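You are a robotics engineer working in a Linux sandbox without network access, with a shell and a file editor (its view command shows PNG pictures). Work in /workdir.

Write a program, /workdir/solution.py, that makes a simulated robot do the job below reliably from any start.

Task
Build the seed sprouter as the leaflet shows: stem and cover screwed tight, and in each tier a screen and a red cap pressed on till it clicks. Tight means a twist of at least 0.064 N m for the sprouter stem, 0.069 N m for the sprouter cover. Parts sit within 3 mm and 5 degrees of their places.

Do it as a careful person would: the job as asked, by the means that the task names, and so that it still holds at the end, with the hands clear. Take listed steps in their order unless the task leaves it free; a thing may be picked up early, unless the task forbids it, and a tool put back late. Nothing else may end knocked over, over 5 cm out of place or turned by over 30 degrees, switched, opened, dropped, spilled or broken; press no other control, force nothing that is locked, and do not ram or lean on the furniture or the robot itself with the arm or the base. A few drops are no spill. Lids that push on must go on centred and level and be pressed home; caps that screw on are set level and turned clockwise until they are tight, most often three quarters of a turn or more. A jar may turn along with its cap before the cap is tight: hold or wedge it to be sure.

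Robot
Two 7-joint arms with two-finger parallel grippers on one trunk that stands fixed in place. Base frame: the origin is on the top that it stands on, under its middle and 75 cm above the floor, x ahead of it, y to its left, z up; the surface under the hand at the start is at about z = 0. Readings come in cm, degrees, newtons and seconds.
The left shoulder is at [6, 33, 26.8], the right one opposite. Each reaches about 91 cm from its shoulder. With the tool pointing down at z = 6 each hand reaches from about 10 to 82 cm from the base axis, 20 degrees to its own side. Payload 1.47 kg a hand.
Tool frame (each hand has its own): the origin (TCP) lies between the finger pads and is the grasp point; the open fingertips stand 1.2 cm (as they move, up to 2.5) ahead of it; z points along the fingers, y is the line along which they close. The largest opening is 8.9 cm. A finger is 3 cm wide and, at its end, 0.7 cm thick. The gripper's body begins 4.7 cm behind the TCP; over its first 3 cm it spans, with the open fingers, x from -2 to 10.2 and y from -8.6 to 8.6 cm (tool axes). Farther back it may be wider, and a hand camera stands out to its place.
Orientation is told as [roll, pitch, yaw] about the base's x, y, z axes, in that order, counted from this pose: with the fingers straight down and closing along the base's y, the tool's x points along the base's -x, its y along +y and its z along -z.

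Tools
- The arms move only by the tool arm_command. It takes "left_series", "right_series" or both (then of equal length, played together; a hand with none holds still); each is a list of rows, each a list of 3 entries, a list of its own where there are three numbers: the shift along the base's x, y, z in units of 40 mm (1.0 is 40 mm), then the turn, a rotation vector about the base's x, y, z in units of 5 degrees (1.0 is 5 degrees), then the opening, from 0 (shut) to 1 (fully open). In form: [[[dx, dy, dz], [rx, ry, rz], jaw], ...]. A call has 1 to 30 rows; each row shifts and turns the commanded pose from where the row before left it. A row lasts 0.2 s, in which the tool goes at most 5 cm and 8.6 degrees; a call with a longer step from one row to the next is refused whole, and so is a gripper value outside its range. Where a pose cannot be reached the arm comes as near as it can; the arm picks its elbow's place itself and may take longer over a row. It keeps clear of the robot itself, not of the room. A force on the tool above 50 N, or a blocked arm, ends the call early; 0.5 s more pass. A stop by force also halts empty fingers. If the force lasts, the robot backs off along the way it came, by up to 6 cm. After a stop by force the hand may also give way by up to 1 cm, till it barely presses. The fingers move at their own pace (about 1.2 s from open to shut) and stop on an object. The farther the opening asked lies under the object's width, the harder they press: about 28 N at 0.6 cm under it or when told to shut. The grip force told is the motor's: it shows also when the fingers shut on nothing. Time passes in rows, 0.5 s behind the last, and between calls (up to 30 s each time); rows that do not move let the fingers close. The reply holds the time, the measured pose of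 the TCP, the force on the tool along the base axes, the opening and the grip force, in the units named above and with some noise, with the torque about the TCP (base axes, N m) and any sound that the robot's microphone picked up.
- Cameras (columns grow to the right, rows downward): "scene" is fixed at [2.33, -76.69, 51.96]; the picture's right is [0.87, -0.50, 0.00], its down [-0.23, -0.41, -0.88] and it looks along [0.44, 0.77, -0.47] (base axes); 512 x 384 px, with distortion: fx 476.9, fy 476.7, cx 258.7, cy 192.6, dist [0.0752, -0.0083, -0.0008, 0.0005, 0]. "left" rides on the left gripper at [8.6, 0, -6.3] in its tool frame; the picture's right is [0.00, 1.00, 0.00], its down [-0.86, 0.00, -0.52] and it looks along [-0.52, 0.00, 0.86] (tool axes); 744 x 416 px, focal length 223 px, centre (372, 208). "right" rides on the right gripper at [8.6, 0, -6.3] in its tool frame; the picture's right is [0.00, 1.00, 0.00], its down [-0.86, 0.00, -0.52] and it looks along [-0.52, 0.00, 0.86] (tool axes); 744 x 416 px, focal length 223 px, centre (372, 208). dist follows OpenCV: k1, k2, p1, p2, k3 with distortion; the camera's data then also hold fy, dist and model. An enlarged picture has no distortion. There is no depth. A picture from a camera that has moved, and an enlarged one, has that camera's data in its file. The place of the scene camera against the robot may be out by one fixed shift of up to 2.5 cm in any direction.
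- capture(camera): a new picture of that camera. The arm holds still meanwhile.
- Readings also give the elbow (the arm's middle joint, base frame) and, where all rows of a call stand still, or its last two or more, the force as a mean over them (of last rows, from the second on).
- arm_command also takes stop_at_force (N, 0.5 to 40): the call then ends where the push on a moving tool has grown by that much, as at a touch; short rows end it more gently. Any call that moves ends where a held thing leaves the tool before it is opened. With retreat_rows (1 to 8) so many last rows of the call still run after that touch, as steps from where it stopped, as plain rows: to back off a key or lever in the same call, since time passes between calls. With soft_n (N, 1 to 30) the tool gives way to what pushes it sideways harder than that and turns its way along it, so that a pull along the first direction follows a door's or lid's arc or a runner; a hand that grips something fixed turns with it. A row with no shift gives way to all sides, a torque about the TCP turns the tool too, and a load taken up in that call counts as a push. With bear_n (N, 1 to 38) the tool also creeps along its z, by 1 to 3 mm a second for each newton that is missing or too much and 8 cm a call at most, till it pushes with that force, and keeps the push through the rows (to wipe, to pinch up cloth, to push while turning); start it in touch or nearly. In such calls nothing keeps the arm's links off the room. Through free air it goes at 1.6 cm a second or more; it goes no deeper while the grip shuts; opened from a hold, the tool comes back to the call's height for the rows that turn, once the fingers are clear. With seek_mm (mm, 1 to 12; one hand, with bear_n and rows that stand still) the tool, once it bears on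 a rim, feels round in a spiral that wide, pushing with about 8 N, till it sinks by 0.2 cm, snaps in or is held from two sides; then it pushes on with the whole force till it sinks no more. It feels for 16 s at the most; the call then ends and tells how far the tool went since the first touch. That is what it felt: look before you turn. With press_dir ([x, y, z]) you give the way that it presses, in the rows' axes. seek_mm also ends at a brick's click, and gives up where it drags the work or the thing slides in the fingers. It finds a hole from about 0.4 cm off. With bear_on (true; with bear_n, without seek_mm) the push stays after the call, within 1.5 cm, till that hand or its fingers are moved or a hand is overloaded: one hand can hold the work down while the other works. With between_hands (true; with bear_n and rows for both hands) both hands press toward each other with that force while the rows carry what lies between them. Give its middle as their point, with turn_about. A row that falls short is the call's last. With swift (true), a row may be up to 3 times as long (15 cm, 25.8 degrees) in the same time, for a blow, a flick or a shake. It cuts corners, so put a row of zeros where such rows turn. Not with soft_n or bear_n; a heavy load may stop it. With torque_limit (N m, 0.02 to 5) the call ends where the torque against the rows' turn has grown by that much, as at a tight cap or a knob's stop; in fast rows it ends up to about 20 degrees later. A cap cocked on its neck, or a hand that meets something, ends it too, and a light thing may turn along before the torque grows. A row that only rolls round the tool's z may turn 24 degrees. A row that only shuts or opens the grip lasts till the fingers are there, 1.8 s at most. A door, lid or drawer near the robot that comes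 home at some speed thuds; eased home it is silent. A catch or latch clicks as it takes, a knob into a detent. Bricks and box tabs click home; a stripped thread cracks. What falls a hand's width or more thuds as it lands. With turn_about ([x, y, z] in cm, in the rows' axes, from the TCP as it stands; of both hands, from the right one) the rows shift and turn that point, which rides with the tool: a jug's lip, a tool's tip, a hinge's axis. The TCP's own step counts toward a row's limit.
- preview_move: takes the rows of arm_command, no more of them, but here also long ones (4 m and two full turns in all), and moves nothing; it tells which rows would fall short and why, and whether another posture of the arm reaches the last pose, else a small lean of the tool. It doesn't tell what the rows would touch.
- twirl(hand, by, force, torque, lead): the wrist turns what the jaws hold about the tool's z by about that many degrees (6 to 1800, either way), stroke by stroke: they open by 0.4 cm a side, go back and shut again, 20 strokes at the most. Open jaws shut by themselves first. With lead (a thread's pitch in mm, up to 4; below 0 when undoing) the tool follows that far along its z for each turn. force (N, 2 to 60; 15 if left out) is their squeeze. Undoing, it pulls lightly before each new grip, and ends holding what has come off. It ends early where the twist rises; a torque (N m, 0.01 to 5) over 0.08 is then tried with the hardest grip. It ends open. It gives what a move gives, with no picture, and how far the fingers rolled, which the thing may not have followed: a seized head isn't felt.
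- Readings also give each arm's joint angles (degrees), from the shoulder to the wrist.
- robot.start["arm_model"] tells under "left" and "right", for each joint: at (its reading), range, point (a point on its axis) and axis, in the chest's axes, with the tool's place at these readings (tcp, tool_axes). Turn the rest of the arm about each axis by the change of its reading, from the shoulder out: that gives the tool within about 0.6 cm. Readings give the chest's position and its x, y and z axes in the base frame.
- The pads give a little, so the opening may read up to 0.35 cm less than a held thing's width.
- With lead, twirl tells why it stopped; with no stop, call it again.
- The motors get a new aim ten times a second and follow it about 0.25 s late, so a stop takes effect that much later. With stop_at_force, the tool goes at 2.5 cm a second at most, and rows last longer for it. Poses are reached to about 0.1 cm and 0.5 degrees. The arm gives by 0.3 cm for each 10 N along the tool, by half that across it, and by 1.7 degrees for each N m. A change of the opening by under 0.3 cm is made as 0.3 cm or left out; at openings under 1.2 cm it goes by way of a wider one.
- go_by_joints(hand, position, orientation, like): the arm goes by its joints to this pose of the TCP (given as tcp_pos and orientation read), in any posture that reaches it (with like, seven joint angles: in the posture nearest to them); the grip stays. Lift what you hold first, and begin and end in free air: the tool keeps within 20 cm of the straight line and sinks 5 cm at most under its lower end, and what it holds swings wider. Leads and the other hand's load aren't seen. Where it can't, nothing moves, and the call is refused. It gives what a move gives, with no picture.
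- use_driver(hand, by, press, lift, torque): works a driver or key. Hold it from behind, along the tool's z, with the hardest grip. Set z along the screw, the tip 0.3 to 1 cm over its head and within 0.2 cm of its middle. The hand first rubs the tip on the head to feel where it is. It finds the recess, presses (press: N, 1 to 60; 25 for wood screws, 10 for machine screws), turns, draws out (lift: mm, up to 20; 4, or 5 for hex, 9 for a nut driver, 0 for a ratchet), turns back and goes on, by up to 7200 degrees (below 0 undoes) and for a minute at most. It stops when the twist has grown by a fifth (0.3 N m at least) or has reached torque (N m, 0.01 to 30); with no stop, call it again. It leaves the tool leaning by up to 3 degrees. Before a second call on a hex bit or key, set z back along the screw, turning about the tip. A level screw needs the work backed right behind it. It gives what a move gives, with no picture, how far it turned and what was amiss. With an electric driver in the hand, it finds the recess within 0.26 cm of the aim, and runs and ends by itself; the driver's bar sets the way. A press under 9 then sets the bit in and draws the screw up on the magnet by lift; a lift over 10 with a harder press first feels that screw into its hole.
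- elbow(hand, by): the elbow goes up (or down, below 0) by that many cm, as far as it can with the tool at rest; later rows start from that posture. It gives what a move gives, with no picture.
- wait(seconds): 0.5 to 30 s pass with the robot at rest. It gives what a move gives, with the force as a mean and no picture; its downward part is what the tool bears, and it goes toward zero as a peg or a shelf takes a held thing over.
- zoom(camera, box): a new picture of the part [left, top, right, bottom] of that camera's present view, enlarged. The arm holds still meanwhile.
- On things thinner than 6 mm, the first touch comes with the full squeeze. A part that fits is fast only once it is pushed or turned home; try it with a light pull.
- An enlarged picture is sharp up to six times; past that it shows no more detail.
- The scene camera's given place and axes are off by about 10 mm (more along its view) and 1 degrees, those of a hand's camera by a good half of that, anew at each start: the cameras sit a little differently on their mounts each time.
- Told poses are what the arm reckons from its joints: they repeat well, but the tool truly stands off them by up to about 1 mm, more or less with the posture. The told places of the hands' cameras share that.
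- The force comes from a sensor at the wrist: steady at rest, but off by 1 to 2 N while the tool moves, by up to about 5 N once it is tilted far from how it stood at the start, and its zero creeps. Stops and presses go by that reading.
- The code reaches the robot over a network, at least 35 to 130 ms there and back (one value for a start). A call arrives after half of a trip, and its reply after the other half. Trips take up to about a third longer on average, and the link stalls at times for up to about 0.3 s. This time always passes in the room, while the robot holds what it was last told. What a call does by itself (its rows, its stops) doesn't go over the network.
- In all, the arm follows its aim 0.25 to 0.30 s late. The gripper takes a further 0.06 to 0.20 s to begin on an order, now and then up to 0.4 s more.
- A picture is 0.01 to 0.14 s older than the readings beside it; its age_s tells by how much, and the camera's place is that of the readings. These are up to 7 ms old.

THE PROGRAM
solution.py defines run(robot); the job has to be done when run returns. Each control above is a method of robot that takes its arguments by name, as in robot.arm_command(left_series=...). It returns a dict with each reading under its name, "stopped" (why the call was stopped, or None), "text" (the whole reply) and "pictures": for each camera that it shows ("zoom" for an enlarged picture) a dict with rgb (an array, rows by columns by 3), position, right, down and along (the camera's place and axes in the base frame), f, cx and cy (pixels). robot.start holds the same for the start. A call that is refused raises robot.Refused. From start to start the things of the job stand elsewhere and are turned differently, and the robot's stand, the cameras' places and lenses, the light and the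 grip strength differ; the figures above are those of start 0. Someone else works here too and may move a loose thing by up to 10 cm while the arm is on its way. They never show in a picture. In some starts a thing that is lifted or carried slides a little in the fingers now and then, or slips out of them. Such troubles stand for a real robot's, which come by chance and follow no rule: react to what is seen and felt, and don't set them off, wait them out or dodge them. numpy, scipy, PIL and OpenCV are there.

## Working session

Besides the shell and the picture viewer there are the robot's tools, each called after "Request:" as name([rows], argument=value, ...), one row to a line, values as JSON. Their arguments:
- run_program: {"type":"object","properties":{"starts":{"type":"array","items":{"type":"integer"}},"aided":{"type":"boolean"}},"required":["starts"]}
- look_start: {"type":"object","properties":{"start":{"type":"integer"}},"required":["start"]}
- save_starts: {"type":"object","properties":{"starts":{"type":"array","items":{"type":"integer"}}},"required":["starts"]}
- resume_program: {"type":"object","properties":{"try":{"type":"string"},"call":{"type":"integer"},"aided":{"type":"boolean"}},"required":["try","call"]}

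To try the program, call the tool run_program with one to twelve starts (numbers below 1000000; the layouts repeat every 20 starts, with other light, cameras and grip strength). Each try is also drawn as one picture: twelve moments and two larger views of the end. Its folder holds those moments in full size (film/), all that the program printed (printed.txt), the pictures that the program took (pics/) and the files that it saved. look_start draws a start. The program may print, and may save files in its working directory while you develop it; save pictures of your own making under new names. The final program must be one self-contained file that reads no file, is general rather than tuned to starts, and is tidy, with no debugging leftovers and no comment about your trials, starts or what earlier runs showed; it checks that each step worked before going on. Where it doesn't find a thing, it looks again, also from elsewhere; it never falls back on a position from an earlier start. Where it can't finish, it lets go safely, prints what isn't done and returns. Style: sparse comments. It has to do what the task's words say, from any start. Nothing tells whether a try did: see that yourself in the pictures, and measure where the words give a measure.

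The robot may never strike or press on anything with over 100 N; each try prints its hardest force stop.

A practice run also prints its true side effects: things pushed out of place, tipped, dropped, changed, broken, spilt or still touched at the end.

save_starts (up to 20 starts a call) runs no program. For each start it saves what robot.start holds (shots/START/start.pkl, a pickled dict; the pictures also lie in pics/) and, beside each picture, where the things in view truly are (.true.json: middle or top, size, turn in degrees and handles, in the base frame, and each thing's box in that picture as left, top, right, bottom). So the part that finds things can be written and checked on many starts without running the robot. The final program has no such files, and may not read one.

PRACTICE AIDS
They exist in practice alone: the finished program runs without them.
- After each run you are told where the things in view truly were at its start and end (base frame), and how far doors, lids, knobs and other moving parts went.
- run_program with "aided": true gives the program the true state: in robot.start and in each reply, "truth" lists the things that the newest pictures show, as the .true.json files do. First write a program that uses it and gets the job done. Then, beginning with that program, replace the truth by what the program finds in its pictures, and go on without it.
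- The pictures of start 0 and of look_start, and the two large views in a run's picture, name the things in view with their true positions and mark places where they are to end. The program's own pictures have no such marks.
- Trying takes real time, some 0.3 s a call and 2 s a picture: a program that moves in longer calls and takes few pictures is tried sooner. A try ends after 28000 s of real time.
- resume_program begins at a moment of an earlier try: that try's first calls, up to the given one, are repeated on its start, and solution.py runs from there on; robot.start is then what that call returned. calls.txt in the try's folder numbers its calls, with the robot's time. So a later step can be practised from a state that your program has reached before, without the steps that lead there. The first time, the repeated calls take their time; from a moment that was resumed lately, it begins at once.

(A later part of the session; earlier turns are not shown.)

```bash
cd /workdir && cat src/f_job.py
```

```text
TRIES, STROKES = 7, 18
HEAVIEST = 3.5
SWEEP_SHIFTS = 0, -7, 7
OUTLOOKS = (0, 22), (90, 22), (-90, 0), (-90, 22), (0, 0)
MARKED, THREADED = ("tier", "screen"), ("stem", "cover")
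CALIBRATION_VIEWS = (135, -20, 0), (110, 15, 22), (50, 28, -5), (-15, 22, 14), (-75, -15, 0), (-130, 28, 0)


class Hold:
    """How a part is held: its width, and where its axis passes the fingertips, in height and along the tool's x.

    It counts as let down into its place within slack of its seat.
    """

    def __init__(self, width, opening, tip, offset=0.0, tilt=0.0, slack=0.8):
        self.width, self.opening, self.tip, self.offset, self.tilt = width, opening, tip, offset, tilt
        self.slack = slack

    def grasp(self, side=0.0):
        """The tool's pose in the part's frame, with the camera toward this side."""
        axes = pointing(side + 180, self.tilt)
        return frame(UP * self.tip - axes @ [self.offset, 0, finger_reach(0)], axes)


HOLDS = {"stem": Hold(1.4, 3.0, 5.6, slack=0.65), "tier": Hold(2.4, 3.6, 1.4, 0.15, 29),
         "screen": Hold(3.25, 4.4, 1.35, 0.15, 29), "cap": Hold(1.6, 2.2, 1.1, 0.4, slack=0.5),
         "cover": Hold(3.0, 4.4, 1.5, slack=0.85)}
ROD_OPENING = 2.7


def rod_grasp(kind, turn=0, offset=0.0, aside=0.0, tilt=0, up=0.0):
    """A grasp from above on a lying rod, turned against its axis, with its middle off the tool's axis."""
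    shape, slope = SHAPES[kind], np.sin(np.radians(tilt))
    hold = Hold(0, 0, up + 0.2 - shape.radius + 1.55 * abs(slope) + offset * slope, offset, tilt)
    return frame(UP * shape.height / 2, spin([0, -90, 0])) @ hold.grasp(180 + turn) @ frame([0, aside, 0])


def leading_grasps(kind, pose):
    """The grasps that lead on to a part's place."""
    hold = HOLDS[kind]
    if lean(pose) > 120:
        return []
    if is_lying(pose):
        return [rod_grasp(kind, offset=hold.tip - SHAPES[kind].height / 2 - 1.7)]
    return [hold.grasp(side) for side in (range(-75, 76, 5) if kind in MARKED else range(0, 360, 15))]


def moving_grasps(kind, pose):
    """Sets of grasps that only serve to move a part to a better spot, the surest first."""
    hold, shape = HOLDS[kind], SHAPES[kind]
    if is_lying(pose):
        flat = inv(pose) @ lying(middle_of(pose, shape) - 0.3 * UP, bearing(pose[:3, 2]), shape)
        flat = flat if lean(pose) > 120 else frame()
        yield [flat @ rod_grasp(kind, turn, offset, aside, tilt) for turn in (180, 0) for tilt in (0, -15, 15)
               for aside in (0, -0.3, 0.3) for offset in (0, -1.1, 1.1, -1.6, 1.6) if offset * tilt <= 0]
        for up in (0, 0.95) * (kind == "cap"):
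            yield [flat @ rod_grasp(kind, turn, offset, up=up)
                   for turn in range(90, 450, 15) for offset in sorted(np.arange(-1.4, 1.5, 0.2), key=abs)]
    elif lean(pose) > 90:
        for up, offset in ((0, 0), (0.2, -0.6), (0.2, 0.6)):
            top = Hold(0, 0, hold.tip + up, offset, -15)
            yield [frame(UP * shape.height, DOWN) @ top.grasp(side) for side in range(0, 360, 15)]
    else:
        yield [hold.grasp(side) for side in range(0, 360, 15)]


def set_down_pose(shape, grasp):
    """How a part held by this grasp is set down: upright, on its side, or so aslant that it falls on its side."""
    if grasp[2, 2] < -0.4:
        return frame()
    if grasp[2, 2] < 0.4:
        return lying(UP * shape.radius, 0, shape)
    return frame(UP * 1.6, pointing(0, 55) @ grasp[:3, :3].T) @ frame(-UP * shape.height / 2)


def opening_for(kind, pose, grasp):
    askew = abs(grasp[2, 1])
    return ROD_OPENING + 1.8 * askew * (1 - askew) if is_lying(pose) else HOLDS[kind].opening


def clearance(tool, opening, points):
    return 1.5 * room(tool, opening, points) - 0.3


def first_good(choices, rate):
    """The first choice that rates well, or else the best."""
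    ratings = []
    for choice in choices:
        ratings.append(rate(choice))
        if ratings[-1] > 0.7:
            break
    return choices[np.argmax(ratings)]


def measure(views, kind, guess, spread, floor=0.35):
    pose, match = fit(views, SHAPES[kind], guess, spread)
    if match < floor:
        raise Trouble(f"the {kind} is not where it was expected")
    return pose


def is_started(kind, pose, place):
    """Whether a part stands on its thread or spigot, so that it only needs turning or pressing."""
    return apart(pose, place) < 0.9 and lean(pose) < (6 if kind == "cover" else 15)


class Job:
    def __init__(self, robot):
        readings = dict(robot.start)
        self.arms = [Arm(robot, name, readings) for name in SIDES]
        self.bench = None
        self.offered, self.setbacks, self.tried = False, 0, []

    @property
    def fastened(self):
        return any(arm.fastened for arm in self.arms)

    def begin_part(self, offered):
        """offered tells whether the part that is due has been brought to the stack."""
        self.offered = offered
        for arm in self.arms:
            arm.fastened = False

    def other(self, arm):
        return self.arms[arm is self.arms[0]]

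    def go(self, arm, goal):
        self.other(arm).park()
        arm.travel(goal)

    # Looking

    def sweep(self, shift=0.0):
        """Overlapping views of the whole table from both hands."""
        views = []
        for arm in self.arms:
            arm.grip(WIDEST)
            for y in (32, 10):
                axes = pointing(-90 * arm.side, 14)
                self.go(arm, frame([36 + shift, y * arm.side, 40] - axes @ CAMERA[:3, 3], axes))
                views.append((arm, arm.zoom([150, 6, 594, 254])))
        return views

    def calibrate(self, arm, base):
        """Finds how the hand's camera sits on its mount, from views of the base."""
        base, views = frame([base[0, 3], base[1, 3], BOARD_TOP]), []
        for roll, tilt, off in CALIBRATION_VIEWS:
            side = bearing(base[:3, 3] - arm.shoulder) + roll * arm.side
            tools = [arm.viewpoint(apply(base, 2 * UP), side, tilt + more, off) for more in (0, 10, 20)]
            tool = first_good(tools, lambda tool: arm.ease(tool) + 0.5)
            if arm.ease(tool) > 0:
                self.go(arm, tool)
                views.append(arm.look(base, BASE, 2.5))
        fits = [(view,) + fit([view], BASE, base, freedom((0.9, 0.9, 0.9), (1, 1, 0))) for view in views]
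        fits = [(view, pose) for view, pose, match in fits if match > 0.4]
        if len(fits) < 4:
            raise Trouble("the base does not show well enough")
        mount, base, misfit = calibrate(*zip(*fits), BOARD_TOP)
        if misfit > 3:
            raise Trouble("the views of the base do not agree")
        arm.mount = mount
        return base

    def prepare(self):
        for shift in SWEEP_SHIFTS:
            try:
                views = self.sweep(shift)
                board = Board([view for _, view in views])
                bases = [found for _, view in views for found in find_discs(view, board) if found[0] == "base"]
                if not bases:
                    raise Trouble("the base was not found")
                base = max(bases, key=lambda found: found[2])[1]
                for arm in self.arms[::-1]:
                    base = self.calibrate(arm, base)
                self.bench = Bench(board, base)
                return self.take_stock(views)
            except Trouble as trouble:
                print(f"Looking again: {trouble}.")
        raise Trouble("the base could not be measured")

    def take_stock(self, views):
        for arm, view in views:
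            view.mount = arm.mount
        views = [view for _, view in views]
        bench = self.bench
        bench.board = Board(views)
        bench.base, bench.parts = find_parts(views, bench.board, bench.base, bench.stack_shape())

    def hover(self, point, shift=0.0, arm=None):
        """Brings a camera over the point, after a setback from another side. Gives the arm used."""
        roll, tilt = OUTLOOKS[self.setbacks % len(OUTLOOKS)]

        def rating(way):
            arm, tool = way
            ease = min(arm.ease(shifted(tool, tool[:3, 1] * s)) for s in (shift, -shift))
            return (min(ease, 0.4 if self.setbacks else 1) + 0.01 * arm.side * point[1]
                    - 0.001 * abs(arm.posture(tool)[2] - roll) - 0.015 * abs(180 - lean(tool) - tilt))

        arms, tilts = [arm] if arm else self.arms, (22, 0) if point[2] < 3 else (22,)
        arm, tool = max([(arm, arm.viewpoint(point, side, tilt))
                         for arm in arms for side in range(0, 360, 30) for tilt in tilts], key=rating)
        self.go(arm, shifted(tool, tool[:3, 1] * -shift))
        arm.grip(WIDEST)
        return arm

    def sight_cap(self, near, reach):
        """The pose of a cap within reach of this point, from two views. None if there is none."""
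        arm, zone = self.hover(near, 5), Shape([(reach, 0)])
        first = arm.look(frame(near), zone)
        arm.move(shifted(arm.aim, arm.aim[:3, 1] * 10))
        return locate_cap([first, arm.look(frame(near), zone)], near, reach)

    def inspect(self, kind, pose):
        """The pose of a loose part from a closer look."""
        shape = SHAPES[kind]
        if kind == "cap":
            pose = self.sight_cap(middle_of(pose, shape), 2.5)
            if pose is None:
                raise Trouble("the cap is not where it was expected")
            middle = middle_of(pose, shape)
            gap = self.bench.board.level(middle) + shape.radius - middle[2]
            return raised(pose, gap) if abs(gap) < 0.4 and abs(lean(pose) - 90) < 5 else pose
        view = self.hover(middle_of(pose, shape)).look(pose, shape, 1.5)
        turn = (1, 1, 4) if is_lying(pose) else (2, 2, 0)
        pose = measure([view], kind, pose, freedom((0.3, 0.3, 0.2), turn))
        pose = find_mark(view, kind, pose) if kind in MARKED else pose
        if pose is None:
            raise Trouble(f"the {kind}'s spigot or hole does not show")
        return pose

    def sight_stack(self, view):
        """Measures where the stack stands."""
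        bench = self.bench
        spread = freedom((0.4, 0.4, 0.25), (0.3, 0.3, 0))
        pose, match = fit([view], bench.stack_shape(), frame(bench.base[:3, 3]), spread)
        if match < 0.25:
            raise Trouble("the base is not where it was expected")
        height = bench.seat("screen")
        bench.base = frame(apply(pose, UP * height) - UP * height)

    def sight_spigot(self, view):
        bench = self.bench
        tier = turned(bench.place("tier"), bench.facing - TO_ROBOT)
        tier = find_mark(view, "tier", tier, 15)
        if tier is not None:
            bench.facing = bearing(tier[:3, 0])

    def in_hand(self, arm):
        """Measures how the held part sits in the fingers."""
        kind, grasp = arm.load
        guess = arm.pose @ inv(grasp)
        view = arm.look(guess, SHAPES[kind], 0.8)
        slide, turn = (0.4, 5) if kind in MARKED else (0.25, 4)
        pose = measure([view], kind, guess, freedom((slide, 0.1, slide), (1.5, turn, 1.5), view.tool[:3, :3]))
        marked = find_mark(view, kind, pose, 25) if kind in MARKED else None
        return inv(pose if marked is None else marked) @ view.tool

    # Handling

    def best_grasp(self, kind, pose, points, grasps, onward):
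        """Rating, arm and grasp of the best way to take a part.

        A rating of 0 leaves little to spare. A grasp that has failed twice on the same spot is rated low.
        """
        place, ways = self.bench.place(kind), [(-np.inf, None, None)]
        for grasp in grasps:
            tool = pose @ grasp
            hand = tool, opening_for(kind, pose, grasp), points
            gap = -1 if is_lying(pose) and pinches(*hand) else clearance(*hand)
            if sum(apart(tool, old) < 1.5 and difference(tool, old)[1] < 20 for old in self.tried) > 1:
                gap = min(gap, 0.1)
            for arm in self.arms:
                rating = min(gap, arm.ease(tool))
                if onward and kind in MARKED:
                    rating = min(rating, arm.ease(place @ grasp), 1.3 - abs(wrap(camera_side(grasp))) / 70)
                ways.append((rating + 0.002 * arm.side * pose[1, 3] + 0.05 * (not arm.parked), arm, grasp))
        return max(ways, key=lambda way: way[0])

    def choose_grasp(self, kind, pose):
        """The arm and grasp for a part, and whether they lead on to its place."""
        points, ways = self.bench.obstacles(apply(pose, SHAPES[kind].surface())[:, 2].min()), []
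        for rank, grasps in enumerate([leading_grasps(kind, pose), *moving_grasps(kind, pose)]):
            ways.append(self.best_grasp(kind, pose, points, grasps, rank == 0) + (rank,))
            if ways[-1][0] > 0.15:
                break
        rating, arm, grasp, rank = max(ways, key=lambda way: way[0] - 0.1 * way[3])
        if rating < -0.35:
            raise Trouble(f"no way to grasp the {kind} was found")
        return arm, grasp, rank == 0

    def close_on(self, arm, kind):
        opening = arm.opening
        if not -0.4 < arm.grip(0) - HOLDS[kind].width < 0.8:
            arm.release(opening)
            raise Trouble(f"the fingers did not close on the {kind}")

    def pick(self, arm, kind, pose, grasp):
        shape, opening = SHAPES[kind], opening_for(kind, pose, grasp)
        hover = 3.0 if is_lying(pose) else shape.height - HOLDS[kind].tip + 1.6
        self.tried.append(pose @ grasp)
        self.go(arm, pose @ grasp)
        arm.grip(opening)
        arm.approach(raised(pose @ grasp, hover), 2.0)
        if kind != "cap" or apart(pose, self.bench.base) > TIER.radius:
            turn = (0, 0, 4) if is_lying(pose) else (1, 1, 0)
            pose = measure([arm.look(pose, shape)], kind, pose, freedom((0.2, 0.2, 0.08), turn))
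        arm.move(raised(pose @ grasp, hover))
        empty = arm.reading("contact_force")[2]
        arm.approach(pose @ grasp, 0.3, allowance=0.45)
        self.close_on(arm, kind)
        arm.load = kind, grasp
        arm.move(raised(arm.aim, 3), 0.8)
        if empty - arm.reading("contact_force")[2] > HEAVIEST:
            arm.move(raised(arm.aim, -3), 0.4)
            arm.release(opening)
            raise Trouble(f"the {kind} hangs on to something")

    def put_down(self, arm):
        """Sets the held part on a free spot of the board and gives its pose."""
        kind, grasp = arm.load
        shape = SHAPES[kind]
        points = self.bench.obstacles(BOARD_TOP)
        spots = sorted(self.bench.free_spots(),
                       key=lambda free: 0.03 * norm(free[0][:2] - arm.aim[:2, 3]) - min(free[1] - shape.radius, 6))
        poses = [shifted(turned(frame(), angle) @ set_down_pose(shape, grasp), spot)
                 for spot, _ in spots[:8] for angle in range(0, 360, 30)]
        pose = first_good(poses, lambda pose: min(
            arm.ease(pose @ grasp), clearance(pose @ grasp, 4.5, points),
            self.best_grasp(kind, pose, points, leading_grasps(kind, pose) or [grasp], True)[0]))
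        self.go(arm, pose @ grasp)
        if not arm.move(raised(pose @ grasp, 1.5), 2.0, BUMP):
            arm.move(raised(pose @ grasp, -0.8), 0.15, 4)
        arm.release(arm.width + 1.2)
        arm.rise()
        return pose

    def hand_over(self, giver):
        """The other hand takes the rod by its upper end, in line with it."""
        taker = self.other(giver)
        kind, given = giver.load
        hold, shape = HOLDS[kind], SHAPES[kind]
        turn = frame(axes=pointing(-90 * giver.side, -45)) @ inv(given)
        taken = max((hold.grasp(side) for side in (0, 180)), key=lambda grasp: -(turn @ grasp)[2, 0])
        points = self.bench.obstacles(0)

        def rating(pose):
            return min(min(arm.ease(pose @ grasp), room(pose @ grasp, 3, points) - 2)
                       for arm, grasp in ((giver, given), (taker, taken)))

        spots = [(x, y, z) for z in (10, 13) for y in (0, -10, 10, -20, 20) for x in range(25, 52, 5)]
        pose = first_good([shifted(turn, spot - apply(turn, UP * hold.tip)) for spot in spots], rating)
        back = pose[:3, 2] * (shape.height - hold.tip + 2.0)
        self.go(giver, pose @ given)
        giver.approach(pose @ given, 2.0)
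        taker.grip(hold.width + 0.8)
        taker.travel(shifted(pose @ taken, back + pose[:3, 2] * 8))
        taker.approach(shifted(pose @ taken, back), 2.0)
        seen = measure([taker.look(pose, shape)], kind, pose, freedom((0.25, 0.25, 0.25), (3, 3, 3)), 0.3)
        shift = apply(seen, UP * (hold.tip + 0.3)) - apply(pose, UP * (hold.tip + 0.3))
        pose = shifted(pose, shift - pose[:3, 2] * (shift @ pose[:3, 2]))
        taker.move(shifted(pose @ taken, back))
        taker.move(shifted(pose @ taken, pose[:3, 2] * -0.9), 0.15, 3)
        taker.move(shifted(taker.aim, pose[:3, 2] * 0.3))
        if abs(taker.grip(0) - hold.width) > 0.3:
            taker.release(hold.opening)
            taker.move(shifted(taker.aim, back))
            raise Trouble(f"the {taker.name} hand missed the {kind}")
        taker.load = kind, hold.grasp()
        giver.release(ROD_OPENING)
        giver.move(shifted(giver.aim, giver.aim[:3, 2] * -6), 1.5)
        giver.move(shifted(giver.aim, [0, 10 * giver.side, 4]))
        return taker

    def fetch(self, kind, pose):
        """Gives the arm that holds the part, ready to set it in place."""
        for _ in range(3):
            arm, grasp, onward = self.choose_grasp(kind, pose)
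            self.pick(arm, kind, pose, grasp)
            if not onward:
                pose = self.inspect(kind, self.put_down(arm))
            elif is_lying(pose):
                return self.hand_over(arm)
            else:
                if kind not in MARKED:
                    arm.load = kind, HOLDS[kind].grasp(self.best_side(arm, kind))
                return arm
        raise Trouble(f"the {kind} could not be brought to a good spot")

    def best_side(self, arm, kind):
        """Where the camera goes, in the part's frame, when a round part is set in place."""
        return 0 if kind == "cap" else bearing(self.bench.base[:3, 3] - arm.shoulder) - TO_ROBOT + 90 * arm.side

    # Building

    def lower(self, arm, kind, goal):
        """Lets the held part down and feels for its way if it is caught. Tells whether it has reached its seat."""
        def height():
            return arm.pose[2, 3] - goal[2, 3]

        def push(spot, force):
            arm.move(raised(spot, 0.2 if kind == "tier" else -0.9), 0.25 if kind in MARKED else 0.15, force)
            return height() < HOLDS[kind].slack

        if push(goal, 6) or push(goal, 11):
            return True
        if kind == "cap":
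            # Rubbing on the spigot would turn the stack, so the cap is lifted between touches.
            for angle in range(0, 360, 60):
                spot = shifted(goal, 0.16 * heading(angle))
                arm.move(raised(spot, height() + 0.3))
                if push(spot, 7):
                    return True
        for _ in range(2 if kind in THREADED else self.setbacks > 1):
            arm.seek()
            if height() < HOLDS[kind].slack:
                return True
        return False

    def insert(self, arm):
        """Lines the held part up over its place and lowers it until it rests on its seat."""
        bench = self.bench
        kind, grasp = arm.load
        if kind in ("stem", "cap"):
            hover, beyond = 3.5, 0
        else:
            hover, beyond = STEM_TOP + 1.5 - bench.seat(kind), 8.6 if kind == "cover" else 11.5
        sighting = raised(bench.place(kind) @ grasp, hover)
        sighting = shifted(sighting, -beyond * heading(camera_side(sighting)))
        self.go(arm, sighting)
        for _ in range(3):
            arm.approach(sighting, 2.0)
            view = arm.look(bench.base, bench.stack_shape())
            self.sight_stack(view)
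            if kind in ("screen", "cap"):
                self.sight_spigot(view)
            place = bench.place(kind)
            if beyond:
                arm.approach(raised(place @ grasp, hover), 2.0)
            goal = place @ self.in_hand(arm)
            if room(goal, HOLDS[kind].opening, bench.obstacles(place[2, 3])) < -0.1:
                raise Trouble(f"the {kind} has slid too far in the fingers")
            arm.move(raised(goal, hover))
            zero = arm.reading("contact_force")
            if self.lower(arm, kind, goal):
                return arm.relax(zero)
            arm.move(raised(arm.aim, goal[2, 3] + hover - arm.aim[2, 3]), 1.0)
        raise Trouble(f"the {kind} does not go into its place")

    def take_hold(self, kind, pose):
        """Grips a part that is already on the stack."""
        grasps = {arm: HOLDS[kind].grasp(self.best_side(arm, kind)) for arm in self.arms}
        arm = max(self.arms, key=lambda arm: arm.ease(pose @ grasps[arm]) + 0.5 * (not arm.parked))
        self.go(arm, pose @ grasps[arm])
        arm.grip(HOLDS[kind].opening)
        arm.approach(raised(pose @ grasps[arm], 3), 2.0)
        arm.approach(pose @ grasps[arm], 0.3)
        self.close_on(arm, kind)
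        return arm

    def click_cap(self, arm):
        """Presses the held cap and then, if it hasn't clicked, presses harder with the shut fingertips."""
        hold = HOLDS["cap"]
        if not self.fastened:
            arm.move(raised(arm.aim, -1.5), 0.15, 20)
        arm.grip(hold.opening)
        if not self.fastened:
            arm.move(raised(arm.aim, CAP.height - hold.tip + 0.9), 0.5)
            arm.grip(0)
            if not arm.move(raised(arm.aim, -1.5), 0.15, 5):
                raise Trouble("the fingertips missed the cap")
            arm.press()

    def screw_tight(self, arm, kind):
        hold = HOLDS[kind]
        position = (raised(self.bench.place(kind), 0.35) @ hold.grasp())[:3, 3]
        for _ in range(STROKES):
            rising = arm.spin_down()
            arm.grip(hold.opening)
            arm.roll_back(position)
            zero = arm.reading("torque")[2]
            self.close_on(arm, kind)
            arm.fastened = rising and arm.tighten(zero)
            if arm.fastened:
                return

    def install(self, kind, found):
        """Brings a part home, from the table or from where it was found on the stack. Gives the arm used."""
        bench, place = self.bench, self.bench.place(kind)
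        if found is not None and kind not in MARKED and is_started(kind, found, place):
            arm = self.take_hold(kind, frame(found[:3, 3], place[:3, :3]))
            if kind == "cap":
                bench.facing = TO_ROBOT
                arm.move(shifted(arm.aim, (bench.place(kind) - found)[:3, 3] * [1, 1, 0]), 0.1)
        else:
            arm = self.fetch(kind, self.inspect(kind, bench.take(kind)) if found is None else found)
            self.begin_part(offered=True)
            self.insert(arm)
            arm.load = None
        if kind == "cap":
            self.click_cap(arm)
        else:
            if kind in THREADED:
                self.screw_tight(arm, kind)
            arm.grip(HOLDS[kind].opening)
        arm.move(raised(arm.aim, 3), 0.8)
        return arm

    def on_stack(self, kind, arm=None):
        """The pose of the part that is due next, if it is on the stack at all."""
        bench, shape = self.bench, SHAPES[kind]
        arm = self.hover(middle_of(bench.place(kind), shape), arm=arm)
        if kind != "cover":
            self.sight_stack(arm.look(bench.base, bench.stack_shape()))
        place = bench.place(kind)
        view = arm.look(place, shape, 1.5)
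        guesses = [raised(place, z) for z in ((0, 1.3) if kind == "screen" else (0,))]
        pose, match = best_fit([view], shape, guesses, freedom((0.2, 0.2, 0.3), (1, 1, 0)))
        if kind == "cover" and match < 0.6:
            askew = [frame(place[:3, 3] + off * heading(way) + 1.1 * UP, spin(13 * heading(way + 90)))
                     for way in range(0, 360, 45) for off in (1, 2.3)]
            pose, match = best_fit([view], shape, askew, freedom((0.5, 0.5, 0.3), (3, 3, 0)))
        if match > (0.25 if kind == "tier" else 0.6) and pose[2, 3] > place[2, 3] - 0.6:
            if kind == "cover" and is_started(kind, pose, place):
                bench.base = shifted(bench.base, (pose - place)[:3, 3] * [1, 1, 0])
            return find_mark(view, kind, pose, floor=0.2 if kind == "tier" else 0.05) if kind in MARKED else pose
        return self.sight_cap(apply(bench.place("screen"), UP * 1.1), 5.0) if kind == "cap" else None

    def is_home(self, kind, pose):
        if pose is None or kind not in MARKED and not self.fastened:
            return False
        place = self.bench.place(kind)
        way = {"tier": pose[:3, 0], "cap": (pose - self.bench.base)[:3, 3]}.get(kind, heading(TO_ROBOT))
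        return (apart(pose, place) < 0.6 and pose[2, 3] < place[2, 3] + 0.35 and lean(pose) < 4
                and abs(wrap(bearing(way) - TO_ROBOT)) < 3)

    def clear_hands(self):
        for arm in sorted(self.arms, key=lambda arm: arm.load is not None):
            if not arm.load and arm.width > arm.opening + 0.5:
                arm.grip(arm.width + 1.2)
            arm.rise()
        for arm in self.arms:
            if arm.load and arm.width > 0.7:
                self.put_down(arm)
            arm.load = None

    def add(self, kind):
        bench, found, self.setbacks, self.tried = self.bench, None, 0, []
        self.begin_part(offered=False)
        for attempt in range(TRIES):
            try:
                if attempt and found is None:
                    self.clear_hands()
                    self.take_stock(self.sweep(SWEEP_SHIFTS[self.setbacks % 3]))
                    self.setbacks += 1
                    if self.offered or len(bench.parts[kind]) < bench.wanted(kind):
                        found = self.on_stack(kind)
                if not self.is_home(kind, found):
                    found = self.on_stack(kind, self.install(kind, found))
                if self.is_home(kind, found):
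                    if kind == "tier":
                        bench.facing = bearing(found[:3, 0])
                    return bench.stack.append(kind)
                print(f"The {kind} is not home yet.")
            except Trouble as trouble:
                print(f"Looking again: {trouble}.")
                found = None
        raise Trouble(f"the {kind} could not be fitted")

    def leave(self):
        for step in [self.clear_hands] + [arm.park for arm in self.arms]:
            try:
                step()
            except Trouble as trouble:
                print(f"While leaving: {trouble}.")


def run(robot):
    job = Job(robot)
    try:
        job.prepare()
        for kind in SEQUENCE:
            job.add(kind)
        print("The sprouter is built.")
    except Trouble as trouble:
        done = len(job.bench.stack) if job.bench else 0
        print(f"Stopped: {trouble}. Not fitted: {', '.join(SEQUENCE[done:])}.")
    job.leave()
```

```bash
cd /workdir && cat src/d_arm.py src/e_bench.py
```

```text
TRAVEL_HEIGHT = 23.0
WRIST = 24.7
BUMP = 7
ROLL_LIMIT, HOLD_DOWN = 135, 8
FIRM_TWIST, FULL_TWIST = 0.09, 0.135
PUSHES, GIVE = (14, 24, 32, 39, 44, 47, 47, 47, 60), np.array([0.028, 0.028, 0.047])


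class Trouble(Exception):
    """Something went wrong that a fresh look and another try may mend."""


def camera_side(tool):
    return bearing(tool[:3, 1]) + 90


class Arm:
    """One arm with its hand and camera. aim is the pose that it was last told to take."""

    def __init__(self, robot, name, readings):
        self.robot, self.name, self.side, self.readings = robot, name, SIDES[name], readings
        self.shoulder = np.add(robot.start["arm_model"][name]["point"][0], robot.start["chest position"])
        self.aim, self.opening, self.mount = self.pose, WIDEST, CAMERA
        self.camera_shift = robot.start["pictures"][name]["position"] - (self.pose @ CAMERA)[:3, 3]
        self.parked, self.load, self.fastened = False, None, False
        self.out_of_reach = []

    def reading(self, name):
        return np.array(self.readings[f"{self.name}_{name}"])

    @property
    def pose(self):
        axes = Rotation.from_euler("xyz", self.reading("orientation"), degrees=True).as_matrix()
        return frame(self.reading("tcp_pos"), axes @ DOWN)

    @property
    def width(self):
        return float(self.reading("grip_width"))

    def call(self, control, **arguments):
        try:
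            reply = getattr(self.robot, control)(**arguments)
        except self.robot.Refused as refusal:
            raise Trouble(f"{control} was refused: {refusal}")
        self.readings.update(reply)
        sounds = " ".join(line for line in reply["text"].splitlines() if line.startswith("heard"))
        self.fastened |= "snap" in sounds or "click" in sounds
        return reply

    def posture(self, tool):
        """The wrist's bearing and distance from the shoulder, and the hand's roll against the arm."""
        wrist = tool[:3, 3] - WRIST * tool[:3, 2] - self.shoulder
        return bearing(wrist), wrist, wrap(camera_side(tool) - bearing(wrist))

    def ease(self, tool):
        """1 where the arm takes this pose with room to spare, 0 at the limit of its reach."""
        if any(apart(tool, pose) < 6 and difference(tool, pose)[1] < 35 for pose in self.out_of_reach):
            return -1
        _, wrist, roll = self.posture(tool)
        tip_camera_wrist = apply(tool, [(0, 0, 0), CAMERA[:3, 3], (0, 0, -WRIST)])[:, :2]
        own, other = (norm(tip_camera_wrist - self.shoulder[:2] * [1, side], axis=1) for side in (1, -1))
        gaps = np.r_[own - (13.5, 9.5, 19.5 if tool[2, 3] < 20 else 15), other - (20, 17, 22),
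                     tip_camera_wrist[:2, 0] - (11, 5)]
        return min((158 - abs(roll)) / 40, gaps.min() / 6, (64 - norm(wrist)) / 8, 1)

    def play(self, poses, **options):
        rows = [[((b - a)[:3, 3] / 4).tolist(), (rotvec(b[:3, :3] @ a[:3, :3].T) / 5).tolist(), self.opening / WIDEST]
                for a, b in zip([self.aim] + poses, poses)]
        reply = self.call("arm_command", **{self.name + "_series": rows}, **options)
        self.aim, self.parked = self.pose if reply["stopped"] else poses[-1], False
        return reply["stopped"]

    def move(self, goal, step=4.0, touch=None):
        """Goes straight to a pose, step cm a row. Tells whether a push of touch newtons ended the move."""
        start = self.aim
        distance, angle = difference(start, goal)
        count = int(max(distance / step, angle / 6)) + 1
        path = [between(start, goal, (i + 1) / count) for i in range(count)] + [goal]
        for first in range(0, len(path), 30):
            stopped = self.play(path[first:first + 30], **({"stop_at_force": touch} if touch else {}))
            if stopped and "as much as was asked" in stopped:
                line = (goal - start)[:3, 3]
                self.aim = between(start, goal, (self.pose - start)[:3, 3] @ line / (line @ line + 1e-9))
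                return True
            if stopped and touch and "force on the tool" in stopped:
                return True
            if stopped:
                raise Trouble(stopped)
        if not touch:
            self.check_arrival()
        return False

    def check_arrival(self):
        distance, angle = difference(self.pose, self.aim)
        if distance > 0.7 or angle > 3:
            self.out_of_reach.append(self.aim)
            self.aim = self.pose
            raise Trouble(f"the {self.name} arm fell short of its aim")

    def approach(self, goal, step=0.5, allowance=0.0):
        """Goes gently to a pose. A touch is a fault, except within the allowance of it."""
        if not self.move(goal, step, BUMP):
            self.check_arrival()
        elif difference(self.aim, goal)[0] < allowance:
            self.move(raised(self.aim, 0.15))
        else:
            raise Trouble(f"the {self.name} hand met something on its way")

    def rise(self):
        if self.aim[2, 3] < TRAVEL_HEIGHT - 0.5:
            self.move(raised(self.aim, TRAVEL_HEIGHT - self.aim[2, 3]), 2.5)

    def travel(self, goal):
        """Goes over everything on the table, and ends at the goal or high above it."""
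        self.rise()
        goal = raised(goal, max(TRAVEL_HEIGHT - goal[2, 3], 0))
        try:
            self.swing_to(goal)
        except Trouble:
            self.out_of_reach.append(goal)
            self.swing_to(frame([38, 22 * self.side, 30], pointing(180 - 20 * self.side)))
            self.swing_to(goal)
            self.out_of_reach.pop()

    def swing_to(self, goal):
        azimuth, _, roll = self.posture(goal)
        angles = Rotation.from_matrix(goal[:3, :3] @ DOWN).as_euler("xyz", degrees=True)
        like = [-self.side * float(azimuth), -10, 0, 110, 0, 80, self.side * float(roll)]
        stopped = self.call("go_by_joints", hand=self.name, position=goal[:3, 3].tolist(),
                            orientation=angles.tolist(), like=like)["stopped"]
        self.aim, self.parked = self.pose if stopped else goal, False
        if stopped:
            raise Trouble(stopped)
        self.check_arrival()

    def park(self):
        if not self.parked:
            self.travel(frame([25, 55 * self.side, 35], pointing(-90 * self.side)))
            self.parked = True

    def grip(self, opening):
        if opening != self.opening:
            self.opening = opening
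            self.play([self.aim])
        return self.width

    def release(self, opening):
        self.load = None
        self.grip(opening)

    def seek(self):
        """Feels round for the hole under the held part."""
        self.play([self.aim] * 6, bear_n=8, seek_mm=3, press_dir=[0, 0, -1])
        self.aim = raised(self.pose, -0.25)

    def relax(self, zero):
        """Gives way to a push from the side, which would turn the held part as it is let go."""
        push = (self.reading("contact_force") - zero) * [1, 1, 0]
        if norm(push) > 1.2:
            self.move(shifted(self.aim, push * GIVE))

    def press(self):
        """Pushes down ever harder till something clicks, and steers so that the push stays straight."""
        start = self.aim
        for force in PUSHES:
            goal = shifted(self.aim, (self.reading("contact_force") - force * UP) * GIVE)
            if self.play([between(self.aim, goal, 0.5)] + [goal] * 4):
                return
            if self.fastened:
                break
        self.move(start, 0.6)

    def roll_back(self, position):
        """Sets the open hand upright at this position, and rolls it back for a new stroke."""
        self.move(frame(position, pointing(camera_side(self.aim) + 180)))
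        turn = self.posture(self.aim)[2] - ROLL_LIMIT
        self.play([turned(self.aim, angle) for angle in np.r_[np.linspace(0, turn, int(abs(turn) / 20) + 2), turn]])
        self.aim = frame(self.pose[:3, 3], self.aim[:3, :3])

    def screw(self, angles, **options):
        """Turns the held part clockwise and bears on it, which keeps the base from turning along."""
        stopped = self.play([turned(self.aim, angle) for angle in angles], bear_n=HOLD_DOWN, **options)
        if not stopped:
            self.aim = raised(self.aim, self.pose[2, 3] - GIVE[2] * HOLD_DOWN - self.aim[2, 3])
        elif "torque" not in stopped:
            raise Trouble(stopped)
        return bool(stopped)

    def spin_down(self):
        """One quick stroke. Tells whether the twist has begun to rise."""
        angle = np.clip(self.posture(self.aim)[2] + ROLL_LIMIT, 1, 238)
        return self.screw(np.r_[np.linspace(0, angle, int(angle / 8.6) + 2), angle], torque_limit=0.045)

    def tighten(self, zero):
        """Turns on in small steps. Tells whether the twist, read at rest, has got well above what is asked."""
        firm = 0
        for count in range(30):
            step = 1.2 if firm else 3
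            self.screw([step / 2] + [step] * 3)
            twist = self.reading("torque")[2] - zero
            firm += twist > FIRM_TWIST
            if twist > FULL_TWIST or firm > 13:
                return True
            if count > 2 and twist < 0.03:
                break
        return False

    def zoom(self, box):
        picture = self.call("zoom", camera=self.name, box=[int(edge) for edge in box])["pictures"]["zoom"]
        axes = np.transpose([picture[axis] for axis in ("right", "down", "along")]) @ inv(CAMERA[:3, :3])
        axes = Rotation.from_matrix(axes).as_matrix()
        tool = frame(picture["position"] - self.camera_shift - axes @ CAMERA[:3, 3], axes)
        return View(picture, tool, self.mount, self.width)

    def look(self, pose, shape, margin=1.0):
        """An enlarged view of a shape at this pose."""
        points = apply(pose, np.concatenate([circle(r + margin, z + up * margin)
                                             for r, z in shape.circles for up in (-0.5, 0.5)]))
        local = apply(inv(self.pose @ self.mount), points)
        pixels = np.clip(local[:, :2] / np.maximum(local[:, 2:], 1) * FOCAL + PICTURE / 2, 0, PICTURE)
        half = np.maximum(np.ptp(pixels, axis=0) / 2, 35)
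        middle = np.clip((pixels.min(0) + pixels.max(0)) / 2, half, PICTURE - half)
        return self.zoom(np.r_[middle - half, middle + half])

    def viewpoint(self, point, side, tilt=22, off=0, height=TRAVEL_HEIGHT):
        """The tool's pose, camera toward this side, from which the point lies off the picture's middle."""
        tool = frame(UP * height, pointing(side + 180, tilt))
        eye = tool @ self.mount
        ray = tool[:3, :3] @ spin([0, off, 0]) @ self.mount[:3, 2]
        return shifted(tool, point - eye[:3, 3] - ray * (point[2] - eye[2, 3]) / ray[2])


SEQUENCE = ["stem"] + ["tier", "screen", "cap"] * 3 + ["cover"]
TIER_PITCH, STEM_TOP = 3.0, 13.2
SEATS = {"stem": 3.0, "tier": 3.0, "screen": 3.3, "cap": 3.6, "cover": 3.0}
TO_ROBOT = 180


def hand_boxes(opening):
    """The fingers, the camera, its bracket and the wrist."""
    return np.r_[finger_boxes(opening), [[(7, -2.5, -9), (10.2, 2.5, -4.7)], [(2, -2, -14), (10.2, 2, -8)],
                                         [(-5.5, -5, -30), (5, 5, -9)]]]


def room(tool, opening, points):
    """The least gap between the hand and these points."""
    local = apply(inv(tool), points)
    local = local[(np.abs(local[:, :2]) < 13).all(1)]
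    return min(np.maximum(low - local, local - high).max(1).min(initial=3) for low, high in hand_boxes(opening))


def pinches(tool, opening, points):
    """Whether one of these points lies between the fingers."""
    return (np.abs(apply(inv(tool), points)) < [1.3, opening / 2, finger_reach(opening)]).all(1).any()


class Bench:
    """What is known of the table: the board, the loose parts and the stack on the base."""

    def __init__(self, board, base):
        self.board, self.base = board, base
        self.parts = {}
        self.stack = []
        self.facing = TO_ROBOT

    @property
    def level(self):
        return self.stack.count("cap")

    def wanted(self, kind):
        return SEQUENCE.count(kind) - self.stack.count(kind)

    def take(self, kind):
        """Takes the loose part of this kind that lies nearest to the base off the list."""
        poses = self.parts[kind]
        if not poses:
            raise Trouble(f"no loose {kind} was found")
        return poses.pop(int(np.argmin([apart(pose, self.base) for pose in poses[:self.wanted(kind)]])))

    def seat(self, kind):
        return SEATS[kind] + TIER_PITCH * self.level

    def place(self, kind):
        """Where the next part of this kind belongs."""
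        facing = self.facing if kind in ("screen", "cap") else TO_ROBOT
        offset = SPIGOT_RADIUS * heading(facing) * (kind == "cap")
        return frame(self.base[:3, 3] + offset + UP * self.seat(kind), spin(UP * facing))

    def stack_shape(self):
        shape = BASE.carrying(STEM, SEATS["stem"]) if self.stack else BASE
        for kind, part in (("tier", TIER), ("screen", SCREEN)):
            if kind in self.stack:
                shape = shape.carrying(part, SEATS[kind] + TIER_PITCH * (self.stack.count(kind) - 1))
        return shape

    def obstacles(self, floor):
        """Points on all that stands higher than the floor: parts, stack, spigot, robot, peg, leaflet and board."""
        low, high = self.board.low, self.board.high
        points = [apply(self.base, self.stack_shape().surface())]
        points += [apply(pose, SHAPES[kind].surface()) for kind, poses in self.parts.items() for pose in poses]
        if self.stack.count("tier") > self.level:
            points += [apply(self.place("cap"), circle(0.3, z, 8)) for z in (0.5, 1.0)]
        points += [circle(7.5, z, 40) + [6, 33 * side, 0] for z in range(30) for side in (-1, 1)]
        points += [circle(0.3, z, 8) + [(low[0] + high[0]) / 2 + 9.5, 0, 0] for z in (1.3, 2.1)]
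        points.append([(high[0] + 2.5 + 0.42 * z, y, z) for y in range(-26, 40) for z in range(28 if y < 19 else 8)])
        top = np.mgrid[low[0]:high[0]:75j, low[1]:high[1]:150j, BOARD_TOP:BOARD_TOP:1j].reshape(3, -1).T
        points = np.concatenate(points + [top[self.board.outside(top) > -2]])
        return points[points[:, 2] > floor + 0.45]

    def free_spots(self):
        """Spots on the board with the gap round each."""
        low, high = self.board.low + 6, self.board.high - 6
        spots = np.mgrid[low[0]:high[0]:7j, low[1]:high[1]:21j, BOARD_TOP:BOARD_TOP:1j].reshape(3, -1).T
        points = self.obstacles(0.6)
        return [(spot, norm(points[:, :2] - spot[:2], axis=1).min()) for spot in spots]
```

```bash
cd /workdir && cat src/a_geom.py src/b_vision.py
```

```text
"""Builds the seed sprouter: stem, three times tier, screen and cap, then the cover.

Lengths are in cm and angles in degrees. Poses are 4 x 4 matrices. A part's z is its axis, its
origin the middle of its lower end, and its x points to its spigot or to the hole for it.
"""
import cv2
import numpy as np
from numpy.linalg import inv, norm
from scipy.optimize import least_squares
from scipy.spatial.transform import Rotation

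SIDES = {"left": 1, "right": -1}
DOWN = np.diag([-1.0, 1.0, -1.0])
UP = np.array([0.0, 0.0, 1.0])


def spin(vector):
    return Rotation.from_rotvec(vector, degrees=True).as_matrix()


def rotvec(matrix):
    return Rotation.from_matrix(matrix).as_rotvec(degrees=True)


def frame(position=(0, 0, 0), axes=np.eye(3)):
    pose = np.eye(4)
    pose[:3, :3], pose[:3, 3] = axes, position
    return pose


def apply(pose, points):
    return np.asarray(points) @ pose[:3, :3].T + pose[:3, 3]


def shifted(pose, by):
    return frame(by) @ pose


def raised(pose, by):
    return shifted(pose, UP * by)


def turned(pose, angle):
    return pose @ frame(axes=spin(UP * angle))


def pointing(yaw, tilt=0.0):
    """Tool axes, fingers down; the camera lies toward yaw + 180 and a tilt raises it."""
    return spin(UP * yaw) @ spin([0, tilt, 0]) @ DOWN


def wrap(angle):
    return (angle + 180) % 360 - 180


def bearing(vector):
    return np.degrees(np.arctan2(vector[1], vector[0]))


def heading(angle):
    return np.array([np.cos(np.radians(angle)), np.sin(np.radians(angle)), 0.0])


def unit(vector):
    return vector / np.maximum(norm(vector, axis=-1, keepdims=True), 1e-9)


def swing(axis):
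    """The shortest rotation vector that takes the vertical to this axis."""
    cross = np.cross(UP, axis) + [1e-12, 0, 0]
    return cross / norm(cross) * np.degrees(np.arctan2(norm(cross), axis[2]))


def lean(pose):
    return norm(swing(pose[:3, 2]))


def apart(a, b):
    return norm(a[:2, 3] - b[:2, 3])


def circle(r, z, count=24):
    angle = np.arange(count) * 2 * np.pi / count
    return np.c_[r * np.cos(angle), r * np.sin(angle), np.full(count, z)]


def between(a, b, share):
    turn = rotvec(b[:3, :3] @ a[:3, :3].T)
    return frame(a[:3, 3] + share * (b - a)[:3, 3], spin(share * turn) @ a[:3, :3])


def difference(a, b):
    """How far two poses lie apart, in cm and in degrees."""
    return norm((b - a)[:3, 3]), norm(rotvec(b[:3, :3] @ a[:3, :3].T))


def crossing(*lines):
    """Where lines, each through two points, come closest, and by how much they miss each other."""
    across = [np.eye(3) - np.outer(unit(b - a), unit(b - a)) for a, b in lines]
    point = np.linalg.solve(sum(across), sum(m @ a for m, (a, _) in zip(across, lines)))
    return point, sum(norm(m @ (a - point)) for m, (a, _) in zip(across, lines))


class Shape:
    """A turned part: circular edges (r, z), outer walls (r, z0, z1), opaque rings (r0, r1, z0, z1)."""

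    def __init__(self, circles, walls=(), rings=()):
        self.circles, self.walls, self.rings = list(circles), list(walls), list(rings)
        self.radius = max(r for r, _ in self.circles)
        self.height = max(z for _, z in self.circles)

    def carrying(self, other, z):
        return Shape(self.circles + [(r, a + z) for r, a in other.circles],
                     self.walls + [(r, a + z, b + z) for r, a, b in other.walls],
                     self.rings + [(r, s, a + z, b + z) for r, s, a, b in other.rings])

    def surface(self):
        """Points on the part and straight below it."""
        loops = self.circles + [(r, top) for r0, r1, _, top in self.rings for r in np.arange(r1, max(r0, 0), -0.7)]
        return np.concatenate([circle(r, z, int(8 + 12 * r)) for r, top in loops for z in np.arange(top, -0.01, -1)])

    def outline(self, eye):
        """Short strokes, nine points each, along the edges that show from eye."""
        along = np.linspace(-0.45, 0.45, 9)
        strokes = []
        for r, z in self.circles:
            count = int(14 + 7 * r)
            angle = (np.arange(count)[:, None] + along) * 2 * np.pi / count
            strokes.append(np.stack([r * np.cos(angle), r * np.sin(angle), z + 0 * angle], -1))
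        for r, low, high in self.walls:
            if norm(eye[:2]) > 1.5 * r:
                count = int(4 + 2 * (high - low))
                z = low + (np.arange(count)[:, None] + 0.5 + along) * (high - low) / count
                for side in (-1, 1):
                    graze = bearing(eye) + side * np.degrees(np.arccos(r / norm(eye[:2])))
                    strokes.append(r * heading(graze) + z[..., None] * UP)
        strokes = np.concatenate(strokes)
        middle = strokes[:, 4]
        ray = middle[:, None] + unit(eye - middle)[:, None] * np.arange(0.12, 14, 0.12)[:, None]
        r, z = norm(ray[..., :2], axis=-1), ray[..., 2]
        for r0, r1, z0, z1 in self.rings:
            hit = (r > r0 + 0.02) & (r < r1 - 0.02) & (z > z0 + 0.02) & (z < z1 - 0.02)
            keep = ~hit.any(1)
            strokes, r, z = strokes[keep], r[keep], z[keep]
        return strokes


BASE = Shape([(6.5, 2.8), (6.29, 3.0), (5.08, 3.0), (4.69, 1.38), (1.2, 3.0), (1.6, 1.3), (6.5, 1.59), (6.5, 2.06)],
             rings=[(-1, 6.5, 0, 1.3), (5.0, 6.5, 0, 2.8), (5.08, 6.3, 0, 3.0), (-1, 1.2, 0, 3.0),
                    (-1, 0.3, 0, 4.2)])
STEM = Shape([(0.7, 0.13), (0.7, 8.72), (0.49, 9.0), (0.3, 10.1), (0.2, 10.2)], [(0.7, 0.2, 8.6), (0.3, 9.1, 10.0)],
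             [(-1, 0.7, 0, 8.7), (-1, 0.5, 0, 9.0), (-1, 0.3, 0, 10.1)])
TIER = Shape([(5.5, 3.0), (5.245, 3.0), (5.25, 0.28), (5.5, 0.1), (1.2, 2.84), (0.75, 3.0), (1.2, 0.3)])
SCREEN = Shape([(4.98, 0.3), (1.63, 2.17), (1.27, 2.18), (1.64, 0.3)],
               rings=[(1.27, 4.98, 0, 0.3), (1.27, 1.63, 0, 2.17)])
COVER = Shape([(5.6, 0.3), (1.48, 2.82), (1.2, 3.1), (1.48, 1.65)],
              rings=[(-1, 5.6, 0, 0.3), (-1, 1.48, 1.65, 2.82), (-1, 1.2, 0, 3.1)])
CAP = Shape([(0.8, 0.0), (0.47, 0.0), (0.8, 1.8), (0.6, 2.0)], [(0.8, 0.1, 1.7)],
            [(-1, 0.8, 0, 1.8), (-1, 0.68, 0, 2.0)])

CAMERA = frame([8.6, 0, -6.3], np.array([[0, 1, 0], [-0.856, 0, -0.517], [-0.517, 0, 0.856]]).T)
FOCAL, PICTURE = 222.8, np.array([744, 416])
WIDEST = 8.9


def finger_reach(opening):
    return 2.5 - 1.3 * max(0, (opening - 3.5) / (WIDEST - 3.5)) ** 1.7


def finger_boxes(opening):
    """The pads, their backs and the knuckles, as low and high corners in the tool frame."""
    half, tip = opening / 2, finger_reach(opening)
    boxes = []
    for x, thick, z0, z1 in ((1.55, 0.7, tip - 3.9, tip), (1.1, 1.4, -4.7, tip - 1.4), (1.7, 3.2, -4.7, tip - 3.6)):
        boxes += [[(-x, half, z0), (x, half + thick, z1)], [(-x, -half - thick, z0), (x, -half, z1)]]
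    return np.array(boxes + [[(-2.1, -6, -12), (2.9, 6, -4.7)]])


class View:
    """A picture from a hand camera, with the tool's pose and the camera's mount."""

    def __init__(self, picture, tool, mount, opening):
        self.rgb = picture["rgb"].astype(np.float32)
        self.smooth = cv2.GaussianBlur(self.rgb, (0, 0), 0.8)
        self.f, self.centre = picture["f"], np.array([picture["cx"], picture["cy"]]) - 0.5
        self.size = np.array(self.rgb.shape[1::-1])
        self.tool, self.mount, self.opening = tool, mount, opening

    @property
    def eye(self):
        return self.tool @ self.mount

    def project(self, points):
        local = apply(inv(self.eye), points)
        return local[..., :2] / np.maximum(local[..., 2:], 0.1) * self.f + self.centre

    def on_level(self, pixel, z):
        eye = self.eye
        ray = eye[:3, :3] @ np.r_[(np.asarray(pixel) - self.centre) / self.f, 1]
        return eye[:3, 3] + ray * (z - eye[2, 3]) / min(ray[2], -1e-3)

    def scale(self, point):
        return self.f / max(apply(inv(self.eye), point)[2], 1.0)

    def sample(self, pixels):
        grid = pixels.reshape(-1, pixels.shape[-2], 2).astype(np.float32)
        colours = cv2.remap(self.smooth, grid, None, cv2.INTER_LINEAR, borderMode=cv2.BORDER_REPLICATE)
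        return colours.reshape(pixels.shape[:-1] + (3,))

    def colours(self, points):
        return self.sample(self.project(points))

    def shows(self, points, margin=0.06):
        """Which points lie in the picture and not behind the gripper."""
        pixels = self.project(points)
        seen = ((pixels > 3) & (pixels < self.size - 4)).all(-1)
        start = self.mount[:3, 3]
        step = apply(inv(self.tool), points) - start + 1e-9
        for low, high in finger_boxes(self.opening):
            a, b = (low - margin - start) / step, (high + margin - start) / step
            enter, leave = np.minimum(a, b).max(-1), np.maximum(a, b).min(-1)
            seen &= (enter > leave) | (enter > 1)
        return seen


class Edges:
    """The edges that a view shows near a posed shape's outline: up to four across each stroke."""

    def __init__(self, view, shape, pose, reach):
        self.view = view
        strokes = apply(pose, shape.outline(apply(inv(pose), view.eye[:3, 3])))
        self.total = len(strokes)
        strokes = strokes[view.shows(strokes).all(1)]
        self.points = strokes[:, 4]
        self.offset = self.weight = np.zeros((0, 4))
        self.pixels = self.normal = np.zeros((0, 2))
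        if not len(strokes):
            return
        pixels = view.project(strokes)
        normal = unit(np.gradient(pixels, axis=1))[..., ::-1] * [1, -1]
        self.pixels, self.normal = pixels[:, 4], normal[:, 4]
        steps = np.arange(-np.ceil(reach) - 1.5, np.ceil(reach) + 1.6, 0.5)
        profile = view.sample(pixels[:, :, None] + normal[:, :, None] * steps[:, None]).mean(1)
        slope = norm(profile[:, 4:] - profile[:, :-4], axis=-1) / 2
        grain = min(2 * np.percentile(slope, 15), 0.8)
        before, here, after = slope[:, :-2], slope[:, 1:-1], slope[:, 2:]
        strength = np.where((here > before) & (here >= after), np.maximum(here - grain, 0), 0)
        offset = steps[3:-3] + 0.25 * (before - after) / np.minimum(before + after - 2 * here, -1e-6)
        best = np.argsort(-strength, axis=1)[:, :4]
        strength = np.take_along_axis(strength, best, 1)
        self.offset, self.weight = np.take_along_axis(offset, best, 1), strength / (strength + 2)

    def jacobian(self, pivot):
        """Pixels across each stroke for a shift (cm) and a turn (degrees) about the pivot."""
        eye = self.view.eye
        local = apply(inv(eye), self.points)
        depth = local[:, 2:]
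        pull = np.c_[self.normal, -(self.normal * local[:, :2]).sum(1, keepdims=True) / depth]
        pull = pull * self.view.f / depth @ eye[:3, :3].T
        return np.c_[pull, np.radians(np.cross(self.points - pivot, pull))]

    def matched(self, blur=1.2):
        fit = self.weight * np.exp(-0.5 * (self.offset / blur) ** 2)
        best = fit.argmax(1)[:, None]
        return np.take_along_axis(self.offset, best, 1)[:, 0], np.take_along_axis(fit, best, 1)[:, 0]


def freedom(shift, turn=(0, 0, 0), axes=np.eye(3)):
    """The spread that a fit may use: shifts along these axes and turns about them."""
    return np.kron(np.eye(2), axes) * np.r_[shift, turn]


def best_step(jacobian, offset, weight, start, spread):
    """The pose step, in units of its prior spread, that puts most strokes on an edge."""
    rng = np.random.default_rng(0)
    size = len(start)
    jacobian, offset, weight = (a.astype(np.float32) for a in (jacobian, offset, weight))

    def fits(steps, blur):
        miss = (steps.astype(np.float32) @ jacobian.T)[..., None] - offset
        return weight * np.exp(-0.5 * np.minimum(miss / np.float32(blur), 8) ** 2)

    def score(steps, blur):
        return fits(steps, blur).max(-1).sum(-1) - 0.5 * ((steps + start) ** 2).sum(-1)

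    def polish(step, blur):
        for blur in (2 * blur, 1.5 * blur, blur, blur, blur):
            fit = fits(step[None], blur)[0]
            pick = np.arange(len(fit)), fit.argmax(1)
            gain = jacobian.T * fit[pick] / blur ** 2
            step = np.linalg.solve(gain @ jacobian + np.eye(size), gain @ offset[pick] - start)
        return step

    steps = np.zeros((1, size))
    if spread:
        steps = rng.normal(size=(1200, size)) * spread
        for _ in range(5):
            blur = max(1.0, 0.3 * (steps @ jacobian.T).std(0).mean())
            steps = steps[np.argsort(-score(steps, blur))[:30]]
            kick = np.linalg.cholesky(np.cov(steps.T) + 1e-6 * np.eye(size))
            kept = steps
            steps = np.r_[kept, np.repeat(kept, 15, 0) + rng.normal(size=(450, size)) @ kick.T * 0.5]
        steps = np.r_[kept[:8], np.zeros((1, size))]
    steps = np.array([polish(step, 0.8) for step in steps])
    return steps[score(steps, 0.8).argmax()]


def fit(views, shape, guess, spread):
    """Moves a shape onto its edges in the views. Gives its pose and the share of it that matches."""
    pose, state = guess, np.zeros(6)
    centre = UP * shape.height / 2
    for search in (1.0, 0.2, 0, 0):
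        pivot = apply(pose, centre)
        size = norm(spread[:3], axis=0).max() + 0.5 * np.radians(norm(spread[3:], axis=0).max()) * shape.height
        edges = [Edges(v, shape, pose, 3 + 2.2 * search * size * v.scale(pivot)) for v in views]
        if sum(len(e.points) for e in edges) < 12:
            return pose, 0.0
        step = best_step(np.concatenate([e.jacobian(pivot) for e in edges]) @ spread,
                         np.concatenate([e.offset for e in edges]),
                         np.concatenate([e.weight for e in edges]), state, search)
        state += step
        move = spread @ step
        pose = frame(pivot + move[:3], spin(move[3:])) @ shifted(pose, -pivot)
    match = np.concatenate([Edges(v, shape, pose, 3).matched()[1] for v in views])
    return pose, float(match.sum() / max(len(match), 12))


def calibrate(views, poses, level):
    """The camera's mount from the poses, in several views, of the base at this level. Also the base and the misfit."""
    seen = [inv(view.eye) @ pose @ frame(2.5 * UP) for view, pose in zip(views, poses)]

    def mount(x):
        return CAMERA @ frame(x[:3], spin(x[3:6]))

    def misses(x):
        placed = [view.tool @ mount(x) @ pose for view, pose in zip(views, seen)]
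        return np.concatenate([np.r_[(p[:3, 3] - x[6:]) / 0.04, swing(p[:3, 2])[:2] / 0.15] for p in placed]
                              + [x[:6] / 0.7, [(x[8] - 2.5 - level) / 0.03]])

    result = least_squares(misses, np.r_[np.zeros(6), apply(poses[0], 2.5 * UP)])
    return mount(result.x), frame(result.x[6:] - 2.5 * UP), np.sqrt(np.mean(result.fun ** 2))
```

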